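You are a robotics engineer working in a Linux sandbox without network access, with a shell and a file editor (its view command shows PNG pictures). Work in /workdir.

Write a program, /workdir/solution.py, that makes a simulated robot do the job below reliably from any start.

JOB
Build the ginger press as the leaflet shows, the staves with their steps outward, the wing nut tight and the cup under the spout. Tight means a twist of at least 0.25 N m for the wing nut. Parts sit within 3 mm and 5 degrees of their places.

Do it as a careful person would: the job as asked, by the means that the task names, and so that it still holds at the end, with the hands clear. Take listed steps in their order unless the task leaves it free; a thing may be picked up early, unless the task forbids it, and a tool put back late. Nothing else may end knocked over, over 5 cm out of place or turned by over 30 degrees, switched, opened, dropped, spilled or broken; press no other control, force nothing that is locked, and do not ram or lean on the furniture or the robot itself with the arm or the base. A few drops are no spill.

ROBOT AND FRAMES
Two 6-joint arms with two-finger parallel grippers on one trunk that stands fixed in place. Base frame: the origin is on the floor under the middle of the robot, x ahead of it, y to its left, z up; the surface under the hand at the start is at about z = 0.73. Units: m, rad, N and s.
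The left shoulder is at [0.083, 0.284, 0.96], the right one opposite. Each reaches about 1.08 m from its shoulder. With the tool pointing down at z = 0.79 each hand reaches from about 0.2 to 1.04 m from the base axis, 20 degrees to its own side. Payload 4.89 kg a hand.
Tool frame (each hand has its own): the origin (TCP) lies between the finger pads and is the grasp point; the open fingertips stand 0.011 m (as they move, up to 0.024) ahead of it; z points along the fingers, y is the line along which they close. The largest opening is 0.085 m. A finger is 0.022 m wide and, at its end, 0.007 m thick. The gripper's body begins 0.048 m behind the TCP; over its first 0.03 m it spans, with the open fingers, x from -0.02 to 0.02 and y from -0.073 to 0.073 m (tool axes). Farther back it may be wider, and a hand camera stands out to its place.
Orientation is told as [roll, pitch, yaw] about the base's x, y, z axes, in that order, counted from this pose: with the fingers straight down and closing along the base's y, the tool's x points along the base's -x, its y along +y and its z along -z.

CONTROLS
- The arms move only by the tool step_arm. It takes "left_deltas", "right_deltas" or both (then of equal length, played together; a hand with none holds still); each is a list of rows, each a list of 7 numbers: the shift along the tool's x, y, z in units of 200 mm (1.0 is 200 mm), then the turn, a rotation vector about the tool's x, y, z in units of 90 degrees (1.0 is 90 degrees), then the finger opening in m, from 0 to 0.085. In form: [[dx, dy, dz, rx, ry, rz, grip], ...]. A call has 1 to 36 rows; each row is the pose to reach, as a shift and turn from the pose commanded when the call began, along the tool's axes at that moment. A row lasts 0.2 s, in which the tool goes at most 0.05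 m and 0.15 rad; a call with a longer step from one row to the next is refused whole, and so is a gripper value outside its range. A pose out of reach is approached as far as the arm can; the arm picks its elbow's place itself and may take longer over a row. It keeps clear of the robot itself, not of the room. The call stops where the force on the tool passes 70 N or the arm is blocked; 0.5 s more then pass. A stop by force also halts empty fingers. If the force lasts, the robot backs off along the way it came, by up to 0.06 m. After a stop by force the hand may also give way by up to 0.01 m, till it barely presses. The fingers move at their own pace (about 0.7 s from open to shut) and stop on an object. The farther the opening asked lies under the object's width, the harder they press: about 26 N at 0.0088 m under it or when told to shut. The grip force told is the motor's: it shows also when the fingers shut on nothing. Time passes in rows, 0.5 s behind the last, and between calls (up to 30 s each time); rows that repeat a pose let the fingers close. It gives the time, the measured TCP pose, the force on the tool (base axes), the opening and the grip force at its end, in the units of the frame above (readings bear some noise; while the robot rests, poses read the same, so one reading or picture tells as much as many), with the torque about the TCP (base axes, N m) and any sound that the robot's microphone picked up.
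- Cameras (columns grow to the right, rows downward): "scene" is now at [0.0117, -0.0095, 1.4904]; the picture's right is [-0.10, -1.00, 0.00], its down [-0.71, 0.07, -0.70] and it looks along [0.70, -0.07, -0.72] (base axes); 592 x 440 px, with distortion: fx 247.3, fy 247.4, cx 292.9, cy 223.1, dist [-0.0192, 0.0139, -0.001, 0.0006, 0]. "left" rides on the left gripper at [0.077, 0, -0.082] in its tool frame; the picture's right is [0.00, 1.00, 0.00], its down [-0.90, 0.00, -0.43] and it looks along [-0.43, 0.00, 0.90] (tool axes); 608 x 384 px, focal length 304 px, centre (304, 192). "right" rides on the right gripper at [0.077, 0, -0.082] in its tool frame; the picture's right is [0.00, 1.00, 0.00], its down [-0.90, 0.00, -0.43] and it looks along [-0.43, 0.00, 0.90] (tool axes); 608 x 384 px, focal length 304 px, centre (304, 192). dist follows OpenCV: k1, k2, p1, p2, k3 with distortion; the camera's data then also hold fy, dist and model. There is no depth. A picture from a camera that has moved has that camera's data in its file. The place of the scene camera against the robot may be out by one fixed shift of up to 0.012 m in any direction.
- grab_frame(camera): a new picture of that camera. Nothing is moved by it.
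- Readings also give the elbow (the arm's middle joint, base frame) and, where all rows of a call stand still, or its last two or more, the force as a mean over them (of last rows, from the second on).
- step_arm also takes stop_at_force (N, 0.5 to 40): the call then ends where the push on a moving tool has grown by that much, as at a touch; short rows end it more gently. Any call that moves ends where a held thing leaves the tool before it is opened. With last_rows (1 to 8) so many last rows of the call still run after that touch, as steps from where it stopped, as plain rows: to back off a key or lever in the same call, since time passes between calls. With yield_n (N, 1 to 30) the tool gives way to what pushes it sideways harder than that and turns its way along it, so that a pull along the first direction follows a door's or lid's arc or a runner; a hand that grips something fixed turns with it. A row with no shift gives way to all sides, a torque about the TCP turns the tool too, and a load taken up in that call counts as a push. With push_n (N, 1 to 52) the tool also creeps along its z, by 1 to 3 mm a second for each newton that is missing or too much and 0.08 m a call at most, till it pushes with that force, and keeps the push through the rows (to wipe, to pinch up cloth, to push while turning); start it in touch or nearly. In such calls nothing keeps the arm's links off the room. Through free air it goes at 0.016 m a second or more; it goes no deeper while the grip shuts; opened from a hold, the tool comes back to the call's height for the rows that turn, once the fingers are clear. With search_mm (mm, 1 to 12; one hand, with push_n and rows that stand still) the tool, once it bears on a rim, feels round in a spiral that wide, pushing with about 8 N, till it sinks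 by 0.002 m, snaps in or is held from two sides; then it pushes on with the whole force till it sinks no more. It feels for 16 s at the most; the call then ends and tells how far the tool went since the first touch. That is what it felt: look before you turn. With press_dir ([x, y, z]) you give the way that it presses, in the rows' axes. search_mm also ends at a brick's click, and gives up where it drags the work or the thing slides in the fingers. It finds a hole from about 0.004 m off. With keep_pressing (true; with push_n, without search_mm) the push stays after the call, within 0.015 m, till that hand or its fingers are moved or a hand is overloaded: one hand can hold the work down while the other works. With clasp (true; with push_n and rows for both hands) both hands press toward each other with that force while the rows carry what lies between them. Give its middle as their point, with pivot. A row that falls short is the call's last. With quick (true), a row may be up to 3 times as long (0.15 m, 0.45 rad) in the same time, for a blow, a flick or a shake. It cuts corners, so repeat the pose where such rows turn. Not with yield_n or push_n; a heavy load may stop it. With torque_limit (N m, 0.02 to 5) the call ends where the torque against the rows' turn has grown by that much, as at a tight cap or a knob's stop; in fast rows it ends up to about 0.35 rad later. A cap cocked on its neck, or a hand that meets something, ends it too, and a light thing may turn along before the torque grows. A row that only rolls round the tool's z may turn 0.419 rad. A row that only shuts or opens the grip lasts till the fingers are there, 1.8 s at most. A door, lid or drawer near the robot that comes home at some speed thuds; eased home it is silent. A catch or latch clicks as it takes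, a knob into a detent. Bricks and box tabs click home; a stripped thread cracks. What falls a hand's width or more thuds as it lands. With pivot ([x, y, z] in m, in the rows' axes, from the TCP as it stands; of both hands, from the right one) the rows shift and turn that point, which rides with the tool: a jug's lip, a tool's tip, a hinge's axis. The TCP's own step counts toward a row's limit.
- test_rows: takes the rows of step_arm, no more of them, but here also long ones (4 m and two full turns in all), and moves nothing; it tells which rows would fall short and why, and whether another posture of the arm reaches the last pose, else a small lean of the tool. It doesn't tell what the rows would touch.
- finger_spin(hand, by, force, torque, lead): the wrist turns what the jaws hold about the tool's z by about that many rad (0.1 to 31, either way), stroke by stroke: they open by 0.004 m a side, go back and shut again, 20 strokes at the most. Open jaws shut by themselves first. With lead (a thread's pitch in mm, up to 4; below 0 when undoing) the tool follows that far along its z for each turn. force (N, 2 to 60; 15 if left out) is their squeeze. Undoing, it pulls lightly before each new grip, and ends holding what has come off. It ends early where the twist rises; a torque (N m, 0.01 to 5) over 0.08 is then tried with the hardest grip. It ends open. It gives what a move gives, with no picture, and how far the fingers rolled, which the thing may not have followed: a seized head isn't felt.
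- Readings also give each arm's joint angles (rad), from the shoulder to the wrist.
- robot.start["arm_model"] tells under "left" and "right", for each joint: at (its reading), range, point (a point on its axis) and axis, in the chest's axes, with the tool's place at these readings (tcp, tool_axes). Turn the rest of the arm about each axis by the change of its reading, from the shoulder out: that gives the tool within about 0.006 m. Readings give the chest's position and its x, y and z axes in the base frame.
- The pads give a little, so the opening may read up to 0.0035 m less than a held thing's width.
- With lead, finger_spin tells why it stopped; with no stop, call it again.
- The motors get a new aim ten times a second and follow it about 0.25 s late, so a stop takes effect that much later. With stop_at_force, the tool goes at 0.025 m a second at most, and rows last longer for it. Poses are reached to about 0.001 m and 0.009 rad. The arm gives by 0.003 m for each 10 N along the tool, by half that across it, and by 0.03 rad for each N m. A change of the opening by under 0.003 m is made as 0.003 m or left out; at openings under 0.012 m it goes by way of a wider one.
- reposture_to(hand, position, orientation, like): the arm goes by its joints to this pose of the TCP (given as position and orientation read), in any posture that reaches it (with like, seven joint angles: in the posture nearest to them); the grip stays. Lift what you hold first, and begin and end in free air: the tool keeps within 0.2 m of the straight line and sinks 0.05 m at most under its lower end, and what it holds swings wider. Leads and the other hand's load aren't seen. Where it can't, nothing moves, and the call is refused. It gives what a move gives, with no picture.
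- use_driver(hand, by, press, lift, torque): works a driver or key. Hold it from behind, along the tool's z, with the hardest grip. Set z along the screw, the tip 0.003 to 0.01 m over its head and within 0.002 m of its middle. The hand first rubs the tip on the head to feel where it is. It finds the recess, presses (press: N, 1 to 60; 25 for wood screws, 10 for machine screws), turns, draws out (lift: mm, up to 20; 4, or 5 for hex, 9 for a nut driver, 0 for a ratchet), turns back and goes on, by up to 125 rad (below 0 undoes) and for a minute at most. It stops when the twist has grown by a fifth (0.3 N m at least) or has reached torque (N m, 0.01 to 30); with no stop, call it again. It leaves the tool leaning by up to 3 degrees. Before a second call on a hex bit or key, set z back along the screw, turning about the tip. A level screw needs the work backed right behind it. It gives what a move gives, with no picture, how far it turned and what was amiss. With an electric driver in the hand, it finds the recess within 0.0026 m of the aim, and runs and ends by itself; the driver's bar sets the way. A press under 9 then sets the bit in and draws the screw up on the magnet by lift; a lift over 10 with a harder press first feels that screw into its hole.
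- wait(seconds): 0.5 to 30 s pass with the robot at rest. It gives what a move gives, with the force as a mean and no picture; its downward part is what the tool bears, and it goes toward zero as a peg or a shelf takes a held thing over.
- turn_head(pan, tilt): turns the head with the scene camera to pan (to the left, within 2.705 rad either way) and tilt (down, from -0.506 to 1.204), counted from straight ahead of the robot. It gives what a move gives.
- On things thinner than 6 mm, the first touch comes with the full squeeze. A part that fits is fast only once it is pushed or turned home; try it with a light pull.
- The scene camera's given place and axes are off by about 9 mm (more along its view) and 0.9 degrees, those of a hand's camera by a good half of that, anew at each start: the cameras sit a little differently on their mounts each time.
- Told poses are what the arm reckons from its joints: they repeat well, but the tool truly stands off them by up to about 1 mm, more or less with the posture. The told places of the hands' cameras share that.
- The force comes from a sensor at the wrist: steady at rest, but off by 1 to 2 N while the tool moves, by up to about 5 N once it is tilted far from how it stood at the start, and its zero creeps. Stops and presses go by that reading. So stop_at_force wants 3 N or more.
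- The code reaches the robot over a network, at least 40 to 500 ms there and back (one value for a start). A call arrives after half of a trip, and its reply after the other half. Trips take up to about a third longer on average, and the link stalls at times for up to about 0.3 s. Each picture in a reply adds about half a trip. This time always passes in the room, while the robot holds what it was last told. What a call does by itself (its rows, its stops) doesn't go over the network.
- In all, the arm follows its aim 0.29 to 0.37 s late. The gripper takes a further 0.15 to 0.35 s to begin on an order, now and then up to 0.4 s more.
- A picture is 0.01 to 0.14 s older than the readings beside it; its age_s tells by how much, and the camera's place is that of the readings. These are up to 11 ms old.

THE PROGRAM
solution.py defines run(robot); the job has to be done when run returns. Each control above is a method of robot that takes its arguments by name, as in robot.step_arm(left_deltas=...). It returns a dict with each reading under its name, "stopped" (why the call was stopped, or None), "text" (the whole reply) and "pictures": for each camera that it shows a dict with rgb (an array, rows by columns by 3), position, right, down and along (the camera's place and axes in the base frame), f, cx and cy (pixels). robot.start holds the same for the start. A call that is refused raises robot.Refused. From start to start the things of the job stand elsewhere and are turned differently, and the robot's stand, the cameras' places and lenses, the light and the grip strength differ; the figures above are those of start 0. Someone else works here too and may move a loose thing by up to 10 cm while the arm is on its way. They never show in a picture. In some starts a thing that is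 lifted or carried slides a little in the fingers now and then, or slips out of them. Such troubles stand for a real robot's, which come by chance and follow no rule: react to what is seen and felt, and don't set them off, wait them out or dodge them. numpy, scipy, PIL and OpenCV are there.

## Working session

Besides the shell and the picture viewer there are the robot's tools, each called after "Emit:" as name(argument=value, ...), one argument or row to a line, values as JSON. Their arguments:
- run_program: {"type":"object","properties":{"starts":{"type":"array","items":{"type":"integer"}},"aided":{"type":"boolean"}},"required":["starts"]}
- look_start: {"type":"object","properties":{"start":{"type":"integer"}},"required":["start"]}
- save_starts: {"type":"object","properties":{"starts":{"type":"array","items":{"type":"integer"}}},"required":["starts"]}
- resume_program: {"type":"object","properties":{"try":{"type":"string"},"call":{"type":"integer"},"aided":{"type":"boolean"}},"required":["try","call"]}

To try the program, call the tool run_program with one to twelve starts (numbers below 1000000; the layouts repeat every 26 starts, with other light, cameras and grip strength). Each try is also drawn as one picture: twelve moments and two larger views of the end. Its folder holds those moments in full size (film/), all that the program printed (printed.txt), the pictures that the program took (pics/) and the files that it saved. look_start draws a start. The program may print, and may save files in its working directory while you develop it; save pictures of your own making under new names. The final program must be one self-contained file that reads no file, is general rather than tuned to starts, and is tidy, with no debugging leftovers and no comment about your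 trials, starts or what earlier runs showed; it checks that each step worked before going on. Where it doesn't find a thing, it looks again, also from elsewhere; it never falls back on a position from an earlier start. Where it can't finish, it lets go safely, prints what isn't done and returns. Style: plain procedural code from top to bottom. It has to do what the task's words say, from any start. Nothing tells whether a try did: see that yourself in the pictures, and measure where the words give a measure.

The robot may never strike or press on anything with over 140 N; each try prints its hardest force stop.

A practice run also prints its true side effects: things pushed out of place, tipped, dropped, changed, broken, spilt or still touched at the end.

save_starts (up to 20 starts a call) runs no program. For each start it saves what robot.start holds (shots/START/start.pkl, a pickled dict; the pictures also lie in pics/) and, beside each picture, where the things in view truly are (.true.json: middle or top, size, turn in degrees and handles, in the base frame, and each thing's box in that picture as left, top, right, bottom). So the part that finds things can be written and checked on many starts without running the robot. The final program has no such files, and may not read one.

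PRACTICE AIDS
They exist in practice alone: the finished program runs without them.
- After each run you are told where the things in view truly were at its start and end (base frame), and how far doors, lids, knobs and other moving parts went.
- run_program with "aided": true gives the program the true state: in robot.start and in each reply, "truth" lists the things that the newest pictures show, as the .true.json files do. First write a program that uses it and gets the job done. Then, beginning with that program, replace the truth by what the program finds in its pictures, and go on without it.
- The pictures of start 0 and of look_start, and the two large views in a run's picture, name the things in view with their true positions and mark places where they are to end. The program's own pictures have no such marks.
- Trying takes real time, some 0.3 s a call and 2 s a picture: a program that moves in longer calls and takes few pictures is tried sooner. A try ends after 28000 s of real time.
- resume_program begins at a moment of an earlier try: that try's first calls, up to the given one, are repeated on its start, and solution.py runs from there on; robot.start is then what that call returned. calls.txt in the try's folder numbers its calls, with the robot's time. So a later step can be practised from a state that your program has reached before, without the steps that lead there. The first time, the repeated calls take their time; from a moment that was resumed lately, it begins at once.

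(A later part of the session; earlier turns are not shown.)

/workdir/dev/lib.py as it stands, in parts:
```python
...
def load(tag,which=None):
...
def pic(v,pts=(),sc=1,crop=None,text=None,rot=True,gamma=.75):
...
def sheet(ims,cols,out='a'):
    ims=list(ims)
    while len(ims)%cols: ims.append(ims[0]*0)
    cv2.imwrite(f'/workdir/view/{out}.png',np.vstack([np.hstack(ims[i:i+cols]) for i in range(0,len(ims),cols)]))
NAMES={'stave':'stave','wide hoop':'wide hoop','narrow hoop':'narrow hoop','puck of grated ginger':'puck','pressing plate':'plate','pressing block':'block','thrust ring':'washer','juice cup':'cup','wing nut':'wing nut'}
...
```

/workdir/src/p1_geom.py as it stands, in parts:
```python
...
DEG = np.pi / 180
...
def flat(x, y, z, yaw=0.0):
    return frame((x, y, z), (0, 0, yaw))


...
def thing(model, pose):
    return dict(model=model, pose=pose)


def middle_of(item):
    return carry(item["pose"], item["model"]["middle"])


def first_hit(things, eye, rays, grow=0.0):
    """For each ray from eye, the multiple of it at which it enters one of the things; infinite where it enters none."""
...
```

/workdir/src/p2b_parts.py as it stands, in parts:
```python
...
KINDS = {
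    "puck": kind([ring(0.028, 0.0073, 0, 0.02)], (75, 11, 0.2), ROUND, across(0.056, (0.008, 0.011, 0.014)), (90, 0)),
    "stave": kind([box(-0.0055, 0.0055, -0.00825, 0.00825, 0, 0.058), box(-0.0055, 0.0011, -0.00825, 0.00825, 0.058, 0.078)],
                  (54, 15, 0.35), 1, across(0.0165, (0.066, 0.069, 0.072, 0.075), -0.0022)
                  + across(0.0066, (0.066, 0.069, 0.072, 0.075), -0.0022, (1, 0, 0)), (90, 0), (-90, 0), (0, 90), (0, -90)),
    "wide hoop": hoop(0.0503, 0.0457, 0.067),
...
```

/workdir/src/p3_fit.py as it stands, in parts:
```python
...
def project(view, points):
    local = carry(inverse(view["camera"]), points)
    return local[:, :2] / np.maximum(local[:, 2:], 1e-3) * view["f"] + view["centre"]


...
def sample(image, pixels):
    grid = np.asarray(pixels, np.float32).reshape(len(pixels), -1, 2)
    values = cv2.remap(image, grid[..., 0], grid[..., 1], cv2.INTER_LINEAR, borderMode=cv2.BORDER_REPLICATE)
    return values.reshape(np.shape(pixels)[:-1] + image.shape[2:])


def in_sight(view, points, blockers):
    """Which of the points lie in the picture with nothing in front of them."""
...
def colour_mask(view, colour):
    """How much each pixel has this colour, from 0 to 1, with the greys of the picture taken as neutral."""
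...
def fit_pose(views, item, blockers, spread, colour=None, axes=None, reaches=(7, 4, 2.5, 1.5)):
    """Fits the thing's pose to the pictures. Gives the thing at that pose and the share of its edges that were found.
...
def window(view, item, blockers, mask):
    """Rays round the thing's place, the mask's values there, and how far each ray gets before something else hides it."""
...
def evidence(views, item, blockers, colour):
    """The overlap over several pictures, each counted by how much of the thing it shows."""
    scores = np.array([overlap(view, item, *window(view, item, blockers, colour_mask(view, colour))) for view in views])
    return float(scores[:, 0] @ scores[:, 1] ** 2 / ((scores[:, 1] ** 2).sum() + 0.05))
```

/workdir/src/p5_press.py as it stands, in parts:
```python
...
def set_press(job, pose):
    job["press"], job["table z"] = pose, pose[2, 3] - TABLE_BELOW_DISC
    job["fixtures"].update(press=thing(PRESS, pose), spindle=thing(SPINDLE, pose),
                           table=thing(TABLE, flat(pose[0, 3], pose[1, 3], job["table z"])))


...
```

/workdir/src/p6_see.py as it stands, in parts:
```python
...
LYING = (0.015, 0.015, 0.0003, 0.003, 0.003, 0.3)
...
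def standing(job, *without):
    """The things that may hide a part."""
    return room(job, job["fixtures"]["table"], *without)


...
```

```bash
cd /workdir; cat src/p6_see.py dev/dbg.py dev/e_survey.py dev/lib.py dev/t6.py dev/build.sh
```

```text
# ---------------------------------------------------------------- finding the parts

LYING = (0.015, 0.015, 0.0003, 0.003, 0.003, 0.3)
MAP_STEP = 0.002


def uncovered(view, things):
    """A mask of the pixels that show neither the hands nor any of the things."""
    height, width = view["rgb"].shape[:2]
    rays = rays_through(view, np.mgrid[1.5:height:4, 1.5:width:4].reshape(2, -1).T[:, ::-1])
    eye = view["camera"][:3, 3]
    free = np.isinf(first_hit(view["hands"], eye, rays, 0.003)) & np.isinf(first_hit(things, eye, rays, 0.004))
    return cv2.resize(np.float32(free).reshape(height // 4, width // 4), (width, height))


def table_map(job, view, z, things):
    """The picture as a map of the level z round the press: the grid, its log brightness and where that is to be seen."""
    xs, ys = job["press"][0, 3] + np.arange(-0.36, 0.42, MAP_STEP), np.arange(-0.8, 0.8, MAP_STEP)
    grid = np.stack(np.meshgrid(xs, ys, [z], indexing="ij"), -1)[:, :, 0]
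    pixels = np.clip(project(view, grid.reshape(-1, 3)), -10, 2000).reshape(len(xs), len(ys), 2)
    free = uncovered(view, things)
    free[[0, -1]], free[:, [0, -1]] = 0, 0
    return grid, sample(np.log(view["rgb"].mean(2) + 10), pixels), np.float32(sample(free, pixels) > 0.9)


def standing(job, *without):
    """The things that may hide a part."""
    return room(job, job["fixtures"]["table"], *without)


def find_leaflet(job, views):
    """Places the leaflet by its white lower edge; None if that doesn't show."""
    maps = [table_map(job, view, job["table z"], [job["fixtures"]["press"], job["fixtures"]["spindle"]]) for view in views]
    grid, steps, seen = maps[0][0], 0, 0
    for _, brightness, free in maps:
        free = free * np.roll(free, 3, 0) * np.roll(free, -3, 0)
        steps, seen = steps + np.clip(np.roll(brightness, -2, 0) - np.roll(brightness, 3, 0), 0, 0.25) * free, seen + free
    edge = np.float32((steps - 0.1 * seen) / (seen + 0.5))
    edge[grid[..., 0] < job["press"][0, 3] + 0.09] = 0
    best = (0.0, None)
    for yaw in np.arange(-30, 30.1, 1.0) * DEG:
        kernel = np.zeros((141, 281), np.float32)
        along = np.arange(-130, 131)
        rows, columns = np.round([70 - along * np.sin(yaw), 140 + along * np.cos(yaw)]).astype(int)
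        kernel[rows, columns] = np.where(np.abs(along) * MAP_STEP < 0.21, 1, -1)
        _, score, _, (column, row) = cv2.minMaxLoc(cv2.filter2D(edge, -1, kernel, borderType=cv2.BORDER_CONSTANT))
        best = max(best, (score, flat(*grid[row, column], yaw)), key=lambda entry: entry[0])
    return best[1] if best[0] > 6 else None


def patch_guesses(job, view, model, colour, ways, turns, things):
    """A pose for each patch of the colour that is about the model's size: the way to lie whose outline suits it best."""
    mask = colour_mask(view, colour)
    patches = cv2.morphologyEx(np.uint8(mask * uncovered(view, things) > 0.5), cv2.MORPH_CLOSE, np.ones((3, 3)))
    _, _, stats, centres = cv2.connectedComponentsWithStats(patches)
    guesses = []
    for area, centre in zip(stats[1:, 4], centres[1:]):
        spot = on_level(view, centre, job["table z"] + model["middle"][2])[0]
        size = model["radius"] * view["f"] / ((spot - view["camera"][:3, 3]) @ view["camera"][:3, 2])
        if not (0.15 * size ** 2 < area < 5 * size ** 2 and np.all(np.abs(spot[:2] - (job["press"][0, 3], 0)) < (0.4, 0.8))):
            continue
        sight, options = window(view, thing(model, frame(spot - model["middle"])), things, mask), []
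        for number, way in enumerate(ways):
            spot = on_level(view, centre, job["table z"] + carry(way, model["middle"])[2])[0]
            for yaw in np.arange(0, 360 / (turns if number == 0 else 1), 15) * DEG:
                item = thing(model, flat(spot[0], spot[1], job["table z"], yaw) @ way)
                options.append((overlap(view, item, *sight)[0], number, item))
        options.sort(key=lambda option: -option[0])
        guesses += [item for score, _, item in options[:3] if score > 0.4]
    return guesses


def ring_guesses(job, view, name, things):
    """Poses for a hoop where the picture shows a circle of its size, turned so that its ears lie on edges."""
    model = KINDS[name]["model"]
    grid, brightness, free = table_map(job, view, job["table z"] + model["high"][2], things)
    slope = cv2.Sobel(brightness, cv2.CV_32F, 0, 1) + 1j * cv2.Sobel(brightness, cv2.CV_32F, 1, 0)
    lines = slope ** 2 / (np.abs(slope) ** 2 + 0.2) * free
    offsets = np.mgrid[-30:31, -30:31] * MAP_STEP
    band = np.abs(np.hypot(*offsets) - model["high"][1] + 0.0023) < 0.004
    kernel = np.exp(2j * np.arctan2(offsets[1], offsets[0])) * band / band.sum()
    score = sum(cv2.filter2D(np.float32(pick(lines)), -1, np.float32(pick(kernel))) for pick in (np.real, np.imag))
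    ears = model["edges"][(np.abs(model["edges"][:, 0]) > model["high"][1] + 0.003) & (model["edges"][:, 8] > 0)]
    guesses = []
    for _ in range(3):
        _, peak, _, (column, row) = cv2.minMaxLoc(score)
        if peak < 0.2:
            break
        score[max(row - 10, 0):row + 11, max(column - 10, 0):column + 11] = 0
        poses = [flat(*grid[row, column, :2], job["table z"], yaw) for yaw in np.arange(0, 180, 3) * DEG]
        strengths = []
        for pose in poses:
            cells = (carry(pose, ears[:, :3])[:, :2] - grid[0, 0, :2]) / MAP_STEP
            found = sample(np.float32(np.dstack([lines.real, lines.imag])), cells[:, ::-1]) @ (1, 1j)
            strengths.append(np.real(found / (ears[:, 9:12] @ pose[:2, :3].T @ (1, 1j)) ** 2).mean())
        guesses.append(thing(model, poses[np.argmax(strengths)]))
    return guesses


def hoop_evidence(views, item, blockers, dark, share):
    """The share of a hoop's edges that were found, if its top is as dark or as bright as this hoop's should be."""
    angles = np.arange(40) * 9 * DEG
    top = np.c_[np.cos(angles), np.sin(angles), 0 * angles] * (item["model"]["high"][1] - 0.0023) + 0.014 * UP
    top, shades = carry(item["pose"], top), []
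    for view in views:
        seen = top[in_sight(view, top, blockers)]
        if len(seen):
            shades.extend(sample(view["light"][..., 1], project(view, seen)))
    return share if len(shades) > 12 and (np.median(shades) < 0.16) == dark else 0.0


def judge(views, name, item, blockers, spread=LYING, **options):
    """Fits a part to the pictures from a guess. Gives its pose and how sure that is, from 0 to 1."""
    colour = KINDS[name]["colour"]
    item, share = fit_pose(views, item, blockers, spread, colour, **options)
    if colour is None:
        return item["pose"], hoop_evidence(views, item, blockers, name == "wide hoop", share)
    return item["pose"], float(np.sqrt(share * evidence(views, item, blockers, colour)))


def search(job, views, name, *without):
    """All poses at which the pictures show an unknown part of this kind, the surest first."""
    sort, things, found = KINDS[name], standing(job, *without), []
    for view in views:
        if sort["colour"] is None:
            guesses = ring_guesses(job, view, name, things)
        else:
            guesses = patch_guesses(job, view, sort["model"], sort["colour"], sort["rests"], sort["turns"], things)
        for item in guesses:
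            showing = [other for other in views if in_sight(other, middle_of(item)[None], things)[0] or other is view]
            item = fit_pose([view], item, things, LYING, sort["colour"], reaches=(7, 4))[0]
            pose, sureness = judge(showing, name, item, things)
            if sureness > 0.5 and distance(thing(sort["model"], pose), things, 0.0) > -0.003:
                found.append((sureness, pose))
    poses = []
    for _, pose in sorted(found, key=lambda entry: -entry[0]):
        if all(norm(carry(pose, sort["model"]["middle"]) - carry(other, sort["model"]["middle"])) > 0.025 for other in poses):
            poses.append(pose)
    return poses


import pickle as _pk, time as _tm, traceback as _tb
_N=[0]; _TRUTH=[None]
def say(*a):
    with open('out.txt','a') as f: print(*[np.round(x,4).tolist() if isinstance(x,(np.ndarray,float)) else x for x in a],file=f)
class Spy:
    def __init__(s,r): s.r=r; s.Refused=r.Refused; s.start=r.start; s.n=0
    def __getattr__(s,k):
        def f(**kw):
            out=getattr(s.r,k)(**kw); s.n+=1
            if k=='grab_frame': _TRUTH[0]=out.get('truth')
            elif out.get('stopped') or any(w in out['text'] for w in ('thud','click','crack','short','sound')): say('   #',s.n,k,'STOP' if out.get('stopped') else '',out['text'][:260].split('\n')[0])
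            return out
        return f
_take_view=take_view
def take_view(job,hand):
    v=_take_view(job,hand); v['n']=_N[0]; _N[0]+=1
    strip=lambda p:{k:x for k,x in p.items() if k in('name','pose','state','in hand')}
    with open('views.pkl','ab') as f:
        _pk.dump(dict(n=v['n'],hand=hand,told=v['told'],camera=v['camera'],f=v['f'],told_f=v['told_f'],centre=v['centre'],rgb=cv2.imencode('.png',v['rgb'].astype(np.uint8))[1],
                      tool=dict(job['tool']),width=dict(job['width']),press=job.get('press'),clock=job['reply']['clock'],tag=job.get('tag'),truth=_TRUTH[0],call=job['robot'].n,
                      parts=[strip(p) for p in job['parts']],fixtures={k:x['pose'] for k,x in job['fixtures'].items()},offset=dict(job['offset']),mount=dict(job['mount']),zoom=dict(job['zoom'])),f)
    return v

def run(robot):
    robot=Spy(robot); job=dict(robot=robot,zoom={h:1.0 for h in HANDS},tool={},width={},aim={},grip={h:FULL_OPENING for h in HANDS},offset={h:np.zeros(3) for h in HANDS},
             mount={h:np.eye(4) for h in HANDS},load={h:None for h in HANDS},parts=[],fixtures={})
    job['table z']=0.73
    note(job,robot.start)
    try:
        find_press(job); say('press',job['press'][:3,3],yaw_of(job['press'])/DEG)
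        px,py=job['press'][:2,3]
        job['fixtures']['unknown']=thing(body(box(-.4,.4,-.8,.8,0,.09,step=1),box(.18,.4,-.8,.8,0,.3,step=1)),flat(px,0,.73))
        for hand in HANDS:
            job['tag']='cal'
            calibrate(job,hand,hand=='left')
            say(hand,job['press'][:3,3],yaw_of(job['press'])/DEG,difference(job['mount'][hand],np.eye(4))*1000,job['offset'][hand]*1000,job['zoom'][hand],job['reply']['clock'])
            job['tag']='survey'; s=HANDS[hand]
            for tgt,head,slant,roll,d in (((px+.15,py,.73),-65*s,30,-45*s,.42),((px+.1,.36*s,.73),0,15,0,.40),((px-.12,.36*s,.73),0,5,0,.40),((px-.15,.06*s,.73),-20*s,10,0,.36)):
                T=viewpoint(job,hand,np.array(tgt),head*DEG,slant*DEG,roll*DEG,d)
                go(job,hand,T); take_view(job,hand)
            go(job,hand,parked(hand))
    except Exception: say(_tb.format_exc())
import time,pickle,glob,sys,json,os
exec(''.join(open(f).read() for f in sorted(glob.glob('/workdir/src/p*.py'))))
def rdir(tag): return sorted(glob.glob(f'/workdir/runs/*{tag}'))[-1]
def load(tag,which=None):
    out=[]
    with open(rdir(tag)+'/views.pkl','rb') as f:
        while True:
            try: v=pickle.load(f)
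            except EOFError: break
            if which is None or v['n'] in which or v['tag'] in which:
                rgb=cv2.imdecode(v['rgb'],1).astype(np.float32); v['rgb']=rgb; v['light']=(rgb/max(np.percentile(rgb,70),1))**2.2
                v['hands']=[hand_at(v['tool'][s],v['width'][s]) for s in HANDS]; out.append(v)
    return out
def pic(v,pts=(),sc=1,crop=None,text=None,rot=True,gamma=.75):
    im=(255*(v['rgb'][...,::-1]/255.)**gamma).astype(np.uint8); o=np.zeros(2)
    if crop is not None:
        cx,cy,w,h=crop; cx=round(cx); cy=round(cy); im=cv2.getRectSubPix(np.ascontiguousarray(im),(w,h),(cx-.5,cy-.5)); o=np.array([cx-w/2,cy-h/2])
    im=cv2.resize(im,None,fx=sc,fy=sc,interpolation=cv2.INTER_CUBIC if sc>1 else cv2.INTER_AREA)
    for k,P in enumerate(pts):
        for u in np.asarray(P).reshape(-1,2)-o: cv2.circle(im,(int(((u[0]+.5)*sc-.5)*16),int(((u[1]+.5)*sc-.5)*16)),12,[(0,255,0),(255,255,0),(0,0,255),(255,0,255)][k%4],-1,cv2.LINE_AA,4)
    if rot: im=np.ascontiguousarray(im[::-1,::-1])
    cv2.putText(im,str(text if text is not None else f"{v['n']} {v['hand'][0]} {v['tag']}"),(4,15),0,.5,(0,255,255),1,cv2.LINE_AA); return im
def sheet(ims,cols,out='a'):
    ims=list(ims)
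    while len(ims)%cols: ims.append(ims[0]*0)
    cv2.imwrite(f'/workdir/view/{out}.png',np.vstack([np.hstack(ims[i:i+cols]) for i in range(0,len(ims),cols)]))
NAMES={'stave':'stave','wide hoop':'wide hoop','narrow hoop':'narrow hoop','puck of grated ginger':'puck','pressing plate':'plate','pressing block':'block','thrust ring':'washer','juice cup':'cup','wing nut':'wing nut'}
def truth(s):
    T={}
    for cam in ('scene','left','right'):
        for t in json.load(open(f'/workdir/shots/{s%26}/pics/000_{cam}.true.json'))['things']: T[(t['name'],tuple(np.round(t['centre'],3)))]=t
    return list(T.values())
exec(open('/workdir/dev/lib.py').read())
vs=load('010_start25',['survey']); job=dict(parts=[],fixtures={}); set_press(job,vs[-1]['press'])
t=time.time(); L=find_leaflet(job,vs); print(L[:3,3],yaw_of(L)/DEG,time.time()-t); job['fixtures']['leaflet']=thing(LEAFLET,L)
for name in KINDS:
    if name=='stave': continue
    t=time.time(); P=search(job,vs,name); print(name,[(carry(p,KINDS[name]['model']['middle']).round(4).tolist(),round(yaw_of(p)/DEG),round(tilt_of(p)/DEG)) for p in P],round(time.time()-t,1))
    job['parts']+=[part(name,p) for p in P]
sheet([pic(v,[visible_edges(v,p,[])[1] for p in job['parts']+[job['fixtures']['leaflet']]]) for v in vs],3)
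#!/bin/bash
# build.sh [extra dev files...]
cd /workdir; cat src/p*.py "$@" > solution.py; python -m py_compile solution.py && rm -rf __pycache__; wc -l solution.py
```

```bash
cd /workdir; ls view shots/0 shots/0/pics; python - <<'E'
import json
for t in json.load(open('/workdir/shots/0/pics/000_scene.true.json'))['things']: print(t)
E
```

```text
shots/0:
pics
start.pkl

shots/0/pics:
000_left.json
000_left.png
000_left.true.json
000_right.json
000_right.png
000_right.true.json
000_scene.json
000_scene.png
000_scene.true.json

view:
a.png
b.png
m0.png
m12.png
m18.png
m24.png
m6.png
mall.png
{'name': 'stave', 'centre': [0.644, 0.311, 0.774], 'size': [0.011, 0.016, 0.078], 'yaw': -6.0, 'tilt': 0, 'foot_top_z': [0.735, 0.813], 'box': [184, 232, 195, 245]}
{'name': 'stave', 'centre': [0.64, 0.27, 0.774], 'size': [0.011, 0.016, 0.078], 'yaw': -6.0, 'tilt': 0, 'foot_top_z': [0.735, 0.813], 'box': [196, 232, 205, 246]}
{'name': 'stave', 'centre': [0.635, 0.228, 0.774], 'size': [0.011, 0.016, 0.078], 'yaw': -6.0, 'tilt': 0, 'foot_top_z': [0.735, 0.813], 'box': [207, 232, 216, 246]}
{'name': 'stave', 'centre': [0.63, 0.186, 0.774], 'size': [0.011, 0.016, 0.078], 'yaw': -6.0, 'tilt': 0, 'foot_top_z': [0.735, 0.813], 'box': [218, 233, 227, 246]}
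{'name': 'stave', 'centre': [0.625, 0.144, 0.774], 'size': [0.011, 0.016, 0.078], 'yaw': -6.0, 'tilt': 0, 'foot_top_z': [0.735, 0.813], 'box': [230, 233, 238, 246]}
{'name': 'stave', 'centre': [0.699, 0.305, 0.774], 'size': [0.011, 0.016, 0.078], 'yaw': -6.0, 'tilt': 0, 'foot_top_z': [0.735, 0.813], 'box': [188, 221, 198, 234]}
{'name': 'stave', 'centre': [0.694, 0.263, 0.774], 'size': [0.011, 0.016, 0.078], 'yaw': -6.0, 'tilt': 0, 'foot_top_z': [0.735, 0.813], 'box': [200, 221, 209, 234]}
{'name': 'stave', 'centre': [0.69, 0.222, 0.774], 'size': [0.011, 0.016, 0.078], 'yaw': -6.0, 'tilt': 0, 'foot_top_z': [0.735, 0.813], 'box': [211, 221, 219, 234]}
{'name': 'stave', 'centre': [0.685, 0.18, 0.774], 'size': [0.011, 0.016, 0.078], 'yaw': -6.0, 'tilt': 0, 'foot_top_z': [0.735, 0.813], 'box': [221, 221, 230, 234]}
{'name': 'stave', 'centre': [0.68, 0.138, 0.774], 'size': [0.011, 0.016, 0.078], 'yaw': -6.0, 'tilt': 0, 'foot_top_z': [0.735, 0.813], 'box': [233, 221, 240, 235]}
{'name': 'wide hoop', 'centre': [0.825, 0.285, 0.737], 'size': [0.099, 0.135, 0.015], 'yaw': 8.0, 'tilt': 0, 'foot_top_z': [0.73, 0.745], 'box': [189, 204, 222, 221]}
{'name': 'narrow hoop', 'centre': [0.978, 0.487, 0.737], 'size': [0.09, 0.126, 0.015], 'yaw': 113.0, 'tilt': 0, 'foot_top_z': [0.73, 0.745], 'box': [157, 184, 178, 202]}
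{'name': 'puck of grated ginger', 'centre': [0.636, -0.03, 0.74], 'size': [0.057, 0.057, 0.02], 'yaw': 22.0, 'tilt': 0, 'foot_top_z': [0.73, 0.75], 'box': [273, 233, 288, 247]}
{'name': 'puck of grated ginger', 'centre': [0.907, -0.352, 0.74], 'size': [0.057, 0.057, 0.02], 'yaw': 172.0, 'tilt': 0, 'foot_top_z': [0.73, 0.75], 'box': [338, 186, 351, 196]}
{'name': 'pressing plate', 'centre': [0.874, -0.195, 0.744], 'size': [0.06, 0.06, 0.028], 'yaw': 38.0, 'tilt': 0, 'foot_top_z': [0.73, 0.758], 'box': [306, 192, 320, 204]}
{'name': 'pressing block', 'centre': [0.986, -0.136, 0.738], 'size': [0.05, 0.028, 0.016], 'yaw': 57.0, 'tilt': 0, 'foot_top_z': [0.73, 0.746], 'box': [291, 180, 303, 188]}
```

View /workdir/view/a.png

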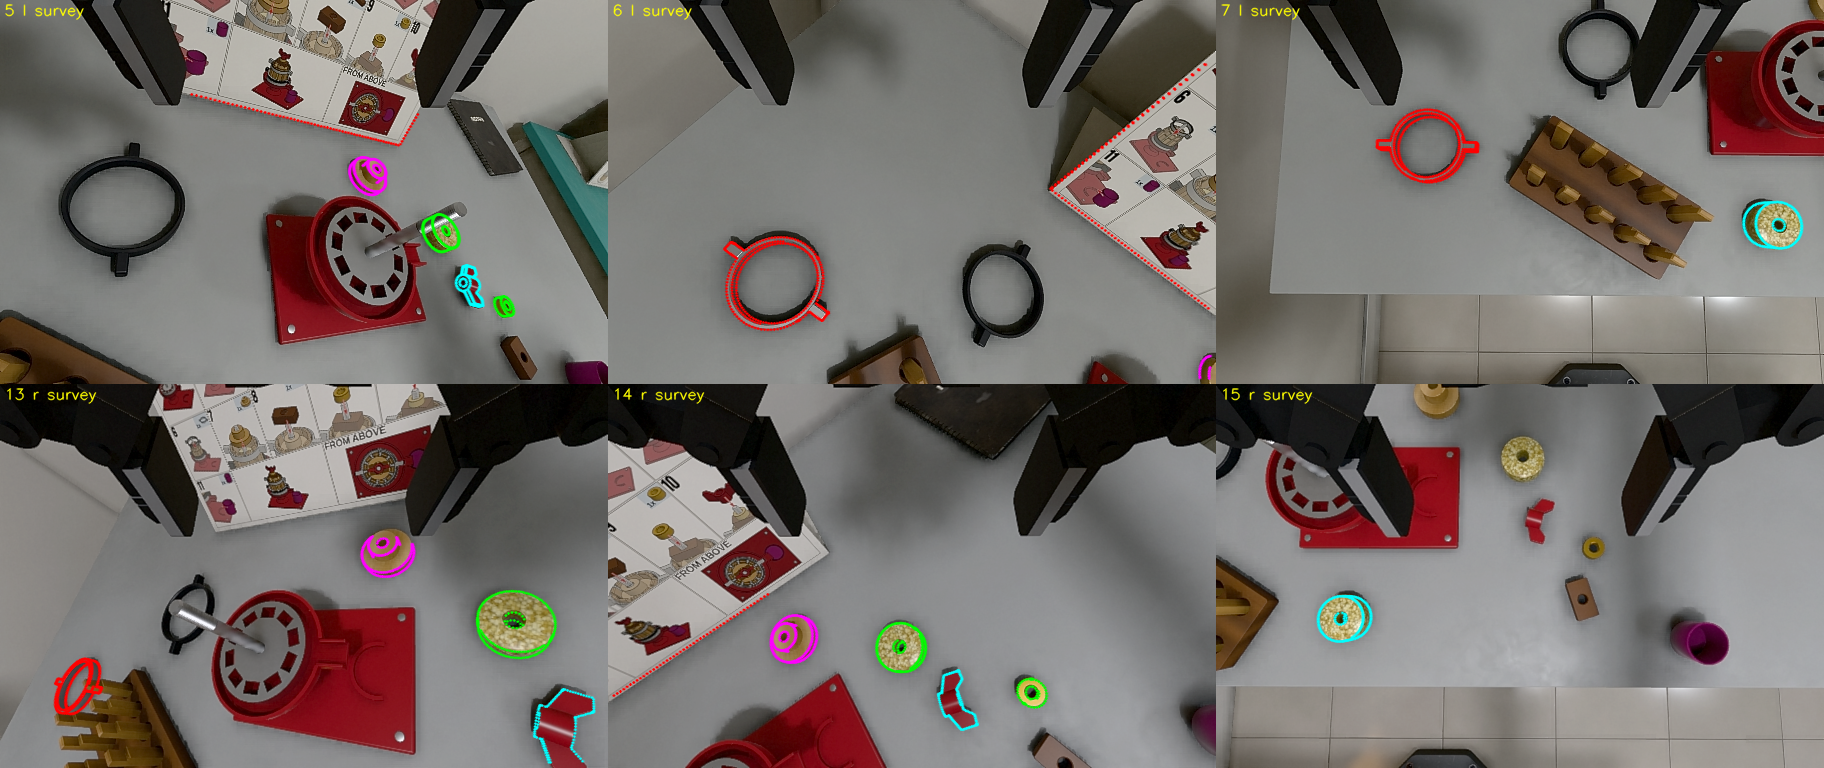

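Emit:
run_program(
  starts=[0,3,10,15],
  aided=true,
)

```text
start 0: the program ran to its end; ended at 103 s after 47 calls; force stops 0; side effects: none; picture: runs/011_start0/film.png
truly, at the start (base frame, m): stave middle [0.644, 0.311, 0.774], turned -6.0 degrees; stave middle [0.64, 0.27, 0.774], turned -6.0 degrees; stave middle [0.635, 0.228, 0.774], turned -6.0 degrees; stave middle [0.63, 0.186, 0.774], turned -6.0 degrees; stave middle [0.625, 0.144, 0.774], turned -6.0 degrees; stave middle [0.699, 0.305, 0.774], turned -6.0 degrees; stave middle [0.694, 0.263, 0.774], turned -6.0 degrees; stave middle [0.69, 0.222, 0.774], turned -6.0 degrees; stave middle [0.685, 0.18, 0.774], turned -6.0 degrees; stave middle [0.68, 0.138, 0.774], turned -6.0 degrees; wide hoop middle [0.825, 0.285, 0.737], turned 8.0 degrees; narrow hoop middle [0.978, 0.487, 0.737], turned 113.0 degrees; puck of grated ginger middle [0.636, -0.03, 0.74], turned 22.0 degrees; puck of grated ginger middle [0.907, -0.352, 0.74], turned 172.0 degrees; pressing plate middle [0.874, -0.195, 0.744], turned 38.0 degrees; pressing block middle [0.986, -0.136, 0.738], turned 57.0 degrees
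truly, at the end (base frame, m): stave middle [0.644, 0.311, 0.774], turned -6.0 degrees; stave middle [0.64, 0.27, 0.774], turned -6.0 degrees; stave middle [0.635, 0.228, 0.774], turned -6.0 degrees; stave middle [0.63, 0.186, 0.774], turned -6.0 degrees; stave middle [0.625, 0.144, 0.774], turned -6.0 degrees; stave middle [0.699, 0.305, 0.774], turned -6.0 degrees; stave middle [0.694, 0.263, 0.774], turned -6.0 degrees; stave middle [0.69, 0.222, 0.774], turned -6.0 degrees; stave middle [0.685, 0.18, 0.774], turned -6.0 degrees; stave middle [0.68, 0.138, 0.774], turned -6.0 degrees; wide hoop middle [0.825, 0.285, 0.737], turned 8.0 degrees; narrow hoop middle [0.978, 0.487, 0.737], turned 113.0 degrees; puck of grated ginger middle [0.636, -0.03, 0.74], turned 22.0 degrees; puck of grated ginger middle [0.907, -0.352, 0.74], turned 172.0 degrees; pressing plate middle [0.874, -0.195, 0.744], turned 38.0 degrees; pressing block middle [0.986, -0.136, 0.738], turned 57.0 degrees

start 3: the program ran to its end; ended at 104 s after 46 calls; force stops 0; side effects: none; picture: runs/011_start3/film.png
truly, at the start (base frame, m): stave middle [0.727, 0.357, 0.774], turned 14.0 degrees; stave middle [0.737, 0.316, 0.774], turned 14.0 degrees; stave middle [0.747, 0.276, 0.774], turned 14.0 degrees; stave middle [0.757, 0.235, 0.774], turned 14.0 degrees; stave middle [0.767, 0.194, 0.774], turned 14.0 degrees; stave middle [0.78, 0.37, 0.774], turned 14.0 degrees; stave middle [0.79, 0.33, 0.774], turned 14.0 degrees; stave middle [0.8, 0.289, 0.774], turned 14.0 degrees; stave middle [0.81, 0.248, 0.774], turned 14.0 degrees; stave middle [0.82, 0.207, 0.774], turned 14.0 degrees; wide hoop middle [0.722, 0.002, 0.737], turned 17.0 degrees; narrow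 hoop middle [0.972, 0.369, 0.737], turned -7.0 degrees; puck of grated ginger middle [0.929, -0.397, 0.74], turned 70.0 degrees; puck of grated ginger middle [0.919, -0.201, 0.74], turned 136.0 degrees; pressing plate middle [1.012, -0.038, 0.744], turned -76.0 degrees; pressing block middle [0.813, -0.456, 0.738], turned -65.0 degrees
truly, at the end (base frame, m): stave middle [0.727, 0.357, 0.774], turned 14.0 degrees; stave middle [0.737, 0.316, 0.774], turned 14.0 degrees; stave middle [0.747, 0.276, 0.774], turned 14.0 degrees; stave middle [0.757, 0.235, 0.774], turned 14.0 degrees; stave middle [0.767, 0.194, 0.774], turned 14.0 degrees; stave middle [0.78, 0.37, 0.774], turned 14.0 degrees; stave middle [0.79, 0.33, 0.774], turned 14.0 degrees; stave middle [0.8, 0.289, 0.774], turned 14.0 degrees; stave middle [0.81, 0.248, 0.774], turned 14.0 degrees; stave middle [0.82, 0.207, 0.774], turned 14.0 degrees; wide hoop middle [0.722, 0.002, 0.737], turned 17.0 degrees; narrow hoop middle [0.972, 0.369, 0.737], turned -7.0 degrees; puck of grated ginger middle [0.929, -0.397, 0.74], turned 70.0 degrees; puck of grated ginger middle [0.919, -0.201, 0.74], turned 136.0 degrees; pressing plate middle [1.012, -0.038, 0.744], turned -76.0 degrees; pressing block middle [0.813, -0.456, 0.738], turned -65.0 degrees

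start 10: the program ran to its end; ended at 100 s after 48 calls; force stops 0; side effects: none; picture: runs/011_start10/film.png
truly, at the start (base frame, m): stave middle [0.68, 0.344, 0.774], turned -4.0 degrees; stave middle [0.677, 0.302, 0.774], turned -4.0 degrees; stave middle [0.674, 0.26, 0.774], turned -4.0 degrees; stave middle [0.671, 0.218, 0.774], turned -4.0 degrees; stave middle [0.668, 0.176, 0.774], turned -4.0 degrees; stave middle [0.735, 0.34, 0.774], turned -4.0 degrees; stave middle [0.732, 0.298, 0.774], turned -4.0 degrees; stave middle [0.729, 0.256, 0.774], turned -4.0 degrees; stave middle [0.726, 0.214, 0.774], turned -4.0 degrees; stave middle [0.723, 0.172, 0.774], turned -4.0 degrees; wide hoop middle [0.687, 0.054, 0.737], turned 175.0 degrees; narrow hoop middle [0.926, 0.196, 0.737], turned -62.0 degrees; puck of grated ginger middle [1.025, -0.245, 0.74], turned 105.0 degrees; puck of grated ginger middle [0.64, -0.177, 0.74], turned -6.0 degrees; pressing plate middle [0.972, -0.136, 0.744], turned -24.0 degrees; pressing block middle [0.753, -0.24, 0.738], turned 116.0 degrees
truly, at the end (base frame, m): stave middle [0.68, 0.344, 0.774], turned -4.0 degrees; stave middle [0.677, 0.302, 0.774], turned -4.0 degrees; stave middle [0.674, 0.26, 0.774], turned -4.0 degrees; stave middle [0.671, 0.218, 0.774], turned -4.0 degrees; stave middle [0.668, 0.176, 0.774], turned -4.0 degrees; stave middle [0.735, 0.34, 0.774], turned -4.0 degrees; stave middle [0.732, 0.298, 0.774], turned -4.0 degrees; stave middle [0.729, 0.256, 0.774], turned -4.0 degrees; stave middle [0.726, 0.214, 0.774], turned -4.0 degrees; stave middle [0.723, 0.172, 0.774], turned -4.0 degrees; wide hoop middle [0.687, 0.054, 0.737], turned 175.0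 degrees; narrow hoop middle [0.926, 0.196, 0.737], turned -62.0 degrees; puck of grated ginger middle [1.025, -0.245, 0.74], turned 105.0 degrees; puck of grated ginger middle [0.64, -0.177, 0.74], turned -6.0 degrees; pressing plate middle [0.972, -0.136, 0.744], turned -24.0 degrees; pressing block middle [0.753, -0.24, 0.738], turned 116.0 degrees

start 15: the program ran to its end; ended at 131 s after 48 calls; force stops 0; side effects: none; picture: runs/011_start15/film.png
truly, at the start (base frame, m): stave middle [0.634, 0.188, 0.774], turned 3.0 degrees; stave middle [0.636, 0.146, 0.774], turned 3.0 degrees; stave middle [0.638, 0.104, 0.774], turned 3.0 degrees; stave middle [0.64, 0.062, 0.774], turned 3.0 degrees; stave middle [0.642, 0.02, 0.774], turned 3.0 degrees; stave middle [0.689, 0.191, 0.774], turned 3.0 degrees; stave middle [0.691, 0.149, 0.774], turned 3.0 degrees; stave middle [0.693, 0.107, 0.774], turned 3.0 degrees; stave middle [0.695, 0.065, 0.774], turned 3.0 degrees; stave middle [0.697, 0.023, 0.774], turned 3.0 degrees; wide hoop middle [0.925, 0.044, 0.737], turned -126.0 degrees; narrow hoop middle [0.967, 0.229, 0.737], turned -67.0 degrees; puck of grated ginger middle [0.953, -0.419, 0.74], turned -32.0 degrees; puck of grated ginger middle [0.714, -0.367, 0.74], turned -129.0 degrees; pressing plate middle [0.622, -0.216, 0.744], turned -112.0 degrees; pressing block middle [0.807, -0.561, 0.738], turned 96.0 degrees
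truly, at the end (base frame, m): stave middle [0.634, 0.188, 0.774], turned 3.0 degrees; stave middle [0.636, 0.146, 0.774], turned 3.0 degrees; stave middle [0.638, 0.104, 0.774], turned 3.0 degrees; stave middle [0.64, 0.062, 0.774], turned 3.0 degrees; stave middle [0.642, 0.02, 0.774], turned 3.0 degrees; stave middle [0.689, 0.191, 0.774], turned 3.0 degrees; stave middle [0.691, 0.149, 0.774], turned 3.0 degrees; stave middle [0.693, 0.107, 0.774], turned 3.0 degrees; stave middle [0.695, 0.065, 0.774], turned 3.0 degrees; stave middle [0.697, 0.023, 0.774], turned 3.0 degrees; wide hoop middle [0.925, 0.044, 0.737], turned -126.0 degrees; narrow hoop middle [0.967, 0.229, 0.737], turned -67.0 degrees; puck of grated ginger middle [0.953, -0.419, 0.74], turned -32.0 degrees; puck of grated ginger middle [0.714, -0.367, 0.74], turned -129.0 degrees; pressing plate middle [0.622, -0.216, 0.744], turned -112.0 degrees; pressing block middle [0.807, -0.561, 0.738], turned 96.0 degrees
```

```bash
cd /workdir; for s in 0 3 10 15; do echo == $s; cat runs/011_start$s/out.txt; done; cat > dev/t7.py <<'E'
exec(open('/workdir/dev/lib.py').read())
vs=load(sys.argv[1],['survey'])
sheet([pic(v,sc=.75) for v in vs],4)
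E
python dev/t7.py 011_start3
```

```text
== 0
press [0.85, 0.052, 0.81] 0.0
left [0.8308, 0.0452, 0.81] -0.0056 [2.3303, 0.5668, -8.3894, 0.2331, 0.2498, 1.8923] [0.0, 0.0, 0.0] 0.9988 32.6
right [0.8308, 0.0452, 0.81] -0.0056 [-3.3914, -2.7623, -2.4249, 5.4971, -4.3702, 2.4551] [0.4, -0.8461, 1.2094] 1.0006 84.6
== 3
press [0.844, -0.008, 0.81] 3.0
left [0.8795, -0.0043, 0.8095] 0.0106 [4.4648, 0.7152, -5.3977, -11.6085, -0.1327, 10.1751] [0.0, 0.0, 0.0] 0.9972 33.3
right [0.8795, -0.0043, 0.8095] 0.0106 [-0.3185, 1.1927, 0.9897, -5.955, -2.8689, 4.3597] [-0.352, 1.0762, 0.5718] 0.9987 87.3
== 10
press [0.804, -0.004, 0.81] 3.0
left [0.8298, -0.0044, 0.8099] -0.0132 [3.9092, 0.628, 2.4788, -13.8563, 8.0158, -4.6659] [0.0, 0.0, 0.0] 1.001 34.9
right [0.8298, -0.0044, 0.8099] -0.0132 [2.1342, 1.2451, 5.6314, -3.1678, 6.1242, 7.3091] [0.4302, -0.2926, -0.1236] 0.9975 84.5
== 15
press [0.81, -0.11, 0.81] 3.0
left [0.8295, -0.1043, 0.8099] 0.0401 [1.0991, 3.1959, 2.1278, -4.2417, -7.9579, 8.2698] [0.0, 0.0, 0.0] 1.0 45.6
right [0.8295, -0.1043, 0.8099] 0.0401 [-2.2622, 6.9578, -8.5695, -5.9627, -5.0373, 0.3489] [-0.1308, 0.762, 0.5478] 1.0024 109.8
```

View /workdir/view/a.png

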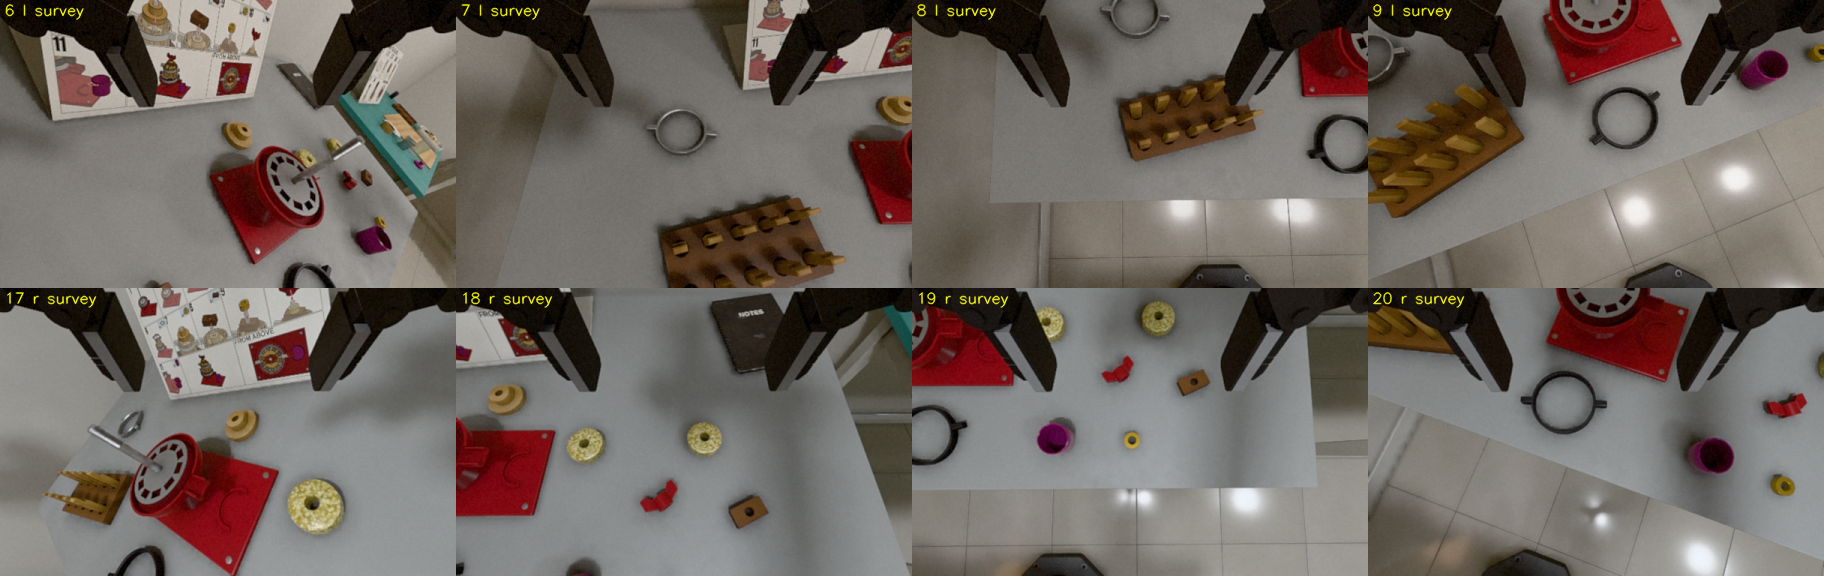

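```bash
cd /workdir; cat > dev/t8.py <<'E'
exec(open('/workdir/dev/lib.py').read())
# colours & scores at the true places
for tag in sys.argv[1:]:
    vs=load(tag,['survey']); job=dict(parts=[],fixtures={}); set_press(job,vs[-1]['press'])
    T={}
    for v in load(tag):
        tr=v.get('truth') or []
        for t in (tr['things'] if isinstance(tr,dict) else tr): T[(t['name'],tuple(np.round(t['centre'],2)))]=t
    print(tag)
    for t in T.values():
        n=NAMES.get(t['name'])
        if n in (None,'stave'):
            if n is None: print('   other',t)
            continue
        K=KINDS[n]; yaw=t['yaw']*DEG+(np.pi/2 if 'hoop' in n else 0)
        best=None
        for way in K['rests'][:2 if n=='wing nut' else 1]:
          for dy in ([0,np.pi/2,np.pi,-np.pi/2] if n=='wing nut' else [0]):
            it=thing(K['model'],flat(t['centre'][0],t['centre'][1],job['table z'],yaw+dy)@way)
            things=standing(job)
            sh=[v for v in vs if in_sight(v,middle_of(it)[None],things)[0]]
            it2,share=fit_pose(sh,it,things,LYING,K['colour'])
            if best is None or share>best[0]: best=(share,it2,sh)
        share,it,sh=best
        hs=[];ss=[];ll=[]
        for v in sh:
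            colour_mask(v,(0,1,1)); rays,val,hid=window(v,it,things,v['hue']); d=first_hit([it],v['camera'][:3,3],rays,-.001); m=(d<hid)
            px=project(v,v['camera'][:3,3]+rays[m])
            if len(px): hs+=list(sample(v['hue'],px)); ss+=list(sample(v['saturation'],px)); ll+=list(sample(v['light'][...,1],px))
        ev=evidence(sh,it,things,K['colour']) if K['colour'] else -1
        print('  %-12s views %d share %.2f ev %.2f'%(n,len(sh),share,ev),'hue',np.percentile(hs,[10,50,90]).round(),'sat',np.percentile(ss,[10,50,90]).round(2),'light',np.percentile(ll,[10,50,90]).round(2),'err',((middle_of(it)-t['centre'])*1000).round(1))
E
python dev/t8.py 011_start0 011_start3 011_start10 011_start15
```

```text
011_start0
  wide hoop    views 3 share 0.62 ev -1.00 hue [-101.   39.  106.] sat [0.01 0.03 0.06] light [0.   0.01 0.04] err [ 0.8 -0.   0.3]
  narrow hoop  views 2 share 0.65 ev -1.00 hue [-102.   94.  151.] sat [0.01 0.03 0.04] light [0.06 0.14 0.84] err [ 1.2 -0.4 -0.7]
  puck         views 4 share 0.46 ev 0.88 hue [73. 76. 78.] sat [0.23 0.34 0.5 ] light [0.17 1.4  2.29] err [ 1.   0.3 -0.3]
  puck         views 3 share 0.59 ev 0.91 hue [74. 76. 78.] sat [0.28 0.38 0.47] light [0.34 1.04 1.97] err [ 0.3 -0.8 -0.4]
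  plate        views 3 share 0.54 ev 0.91 hue [52. 53. 56.] sat [0.31 0.38 0.49] light [0.13 0.79 1.14] err [ 0.4 -0.8 -0.2]
  block        views 2 share 0.73 ev 0.84 hue [34. 40. 43.] sat [0.31 0.51 0.6 ] light [0.01 0.11 0.13] err [ 1.9 -1.2 -0.5]
011_start3
  wide hoop    views 4 share 0.58 ev -1.00 hue [-48.   7.  56.] sat [0.02 0.05 0.08] light [0.   0.01 0.05] err [-0.1  0.5  0.5]
  narrow hoop  views 2 share 0.65 ev -1.00 hue [-96.  30.  75.] sat [0.01 0.03 0.05] light [0.08 0.17 0.68] err [-0.5 -0.  -0. ]
  puck         views 3 share 0.56 ev 0.88 hue [74. 77. 79.] sat [0.32 0.44 0.56] light [0.17 0.68 1.65] err [-1.2  1.5 -0.5]
  puck         views 4 share 0.50 ev 0.91 hue [74. 76. 79.] sat [0.29 0.39 0.51] light [0.44 1.35 2.11] err [-1.3  0.2 -0.7]
  plate        views 4 share 0.76 ev 0.92 hue [54. 56. 59.] sat [0.4  0.5  0.67] light [0.11 0.5  0.97] err [-0.7  0.3  0.2]
  block        views 3 share 0.63 ev 0.80 hue [30. 39. 43.] sat [0.27 0.52 0.59] light [0.01 0.11 0.16] err [-1.2  0.8  0.5]
011_start10
  wide hoop    views 3 share 0.67 ev -1.00 hue [38. 50. 61.] sat [0.06 0.12 0.17] light [0.   0.02 0.1 ] err [-0.6  1.2  0. ]
  narrow hoop  views 4 share 0.65 ev -1.00 hue [-1. 58. 73.] sat [0.02 0.05 0.1 ] light [0.09 0.32 0.92] err [-0.9  0.9  0.2]
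  puck         views 2 share 0.54 ev 0.89 hue [74. 76. 77.] sat [0.29 0.39 0.53] light [0.24 1.09 1.8 ] err [-0.9  1.3 -0.5]
  puck         views 3 share 0.52 ev 0.88 hue [76. 78. 81.] sat [0.24 0.36 0.52] light [0.26 1.24 2.14] err [-0.8  0.1 -0.6]
  plate        views 3 share 0.79 ev 0.93 hue [54. 56. 59.] sat [0.35 0.44 0.58] light [0.16 0.62 1.02] err [-1.   1.4 -0.3]
  block        views 4 share 0.73 ev 0.87 hue [33. 38. 48.] sat [0.32 0.42 0.57] light [0.   0.12 0.23] err [-0.7  0.9 -0.5]
011_start15
  wide hoop    views 3 share 0.62 ev -1.00 hue [44. 65. 81.] sat [0.06 0.1  0.16] light [0.   0.01 0.05] err [ 0.2  0.3 -0.3]
  narrow hoop  views 2 share 0.67 ev -1.00 hue [15. 66. 90.] sat [0.02 0.05 0.1 ] light [0.07 0.33 0.93] err [-0.5  0.2 -0.7]
  puck         views 2 share 0.53 ev 0.84 hue [73. 75. 77.] sat [0.24 0.38 0.57] light [0.15 0.77 2.02] err [ 0.1  1.  -0.3]
  puck         views 3 share 0.49 ev 0.88 hue [72. 76. 79.] sat [0.24 0.36 0.57] light [0.14 1.36 2.29] err [-0.4  1.3 -0.5]
  plate        views 4 share 0.70 ev 0.91 hue [51. 55. 60.] sat [0.29 0.39 0.59] light [0.11 0.61 1.15] err [-0.1  0.9 -0.2]
  block        views 2 share 0.73 ev 0.80 hue [35. 38. 42.] sat [0.27 0.43 0.48] light [0.02 0.25 0.29] err [0.  0.9 0.2]
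```

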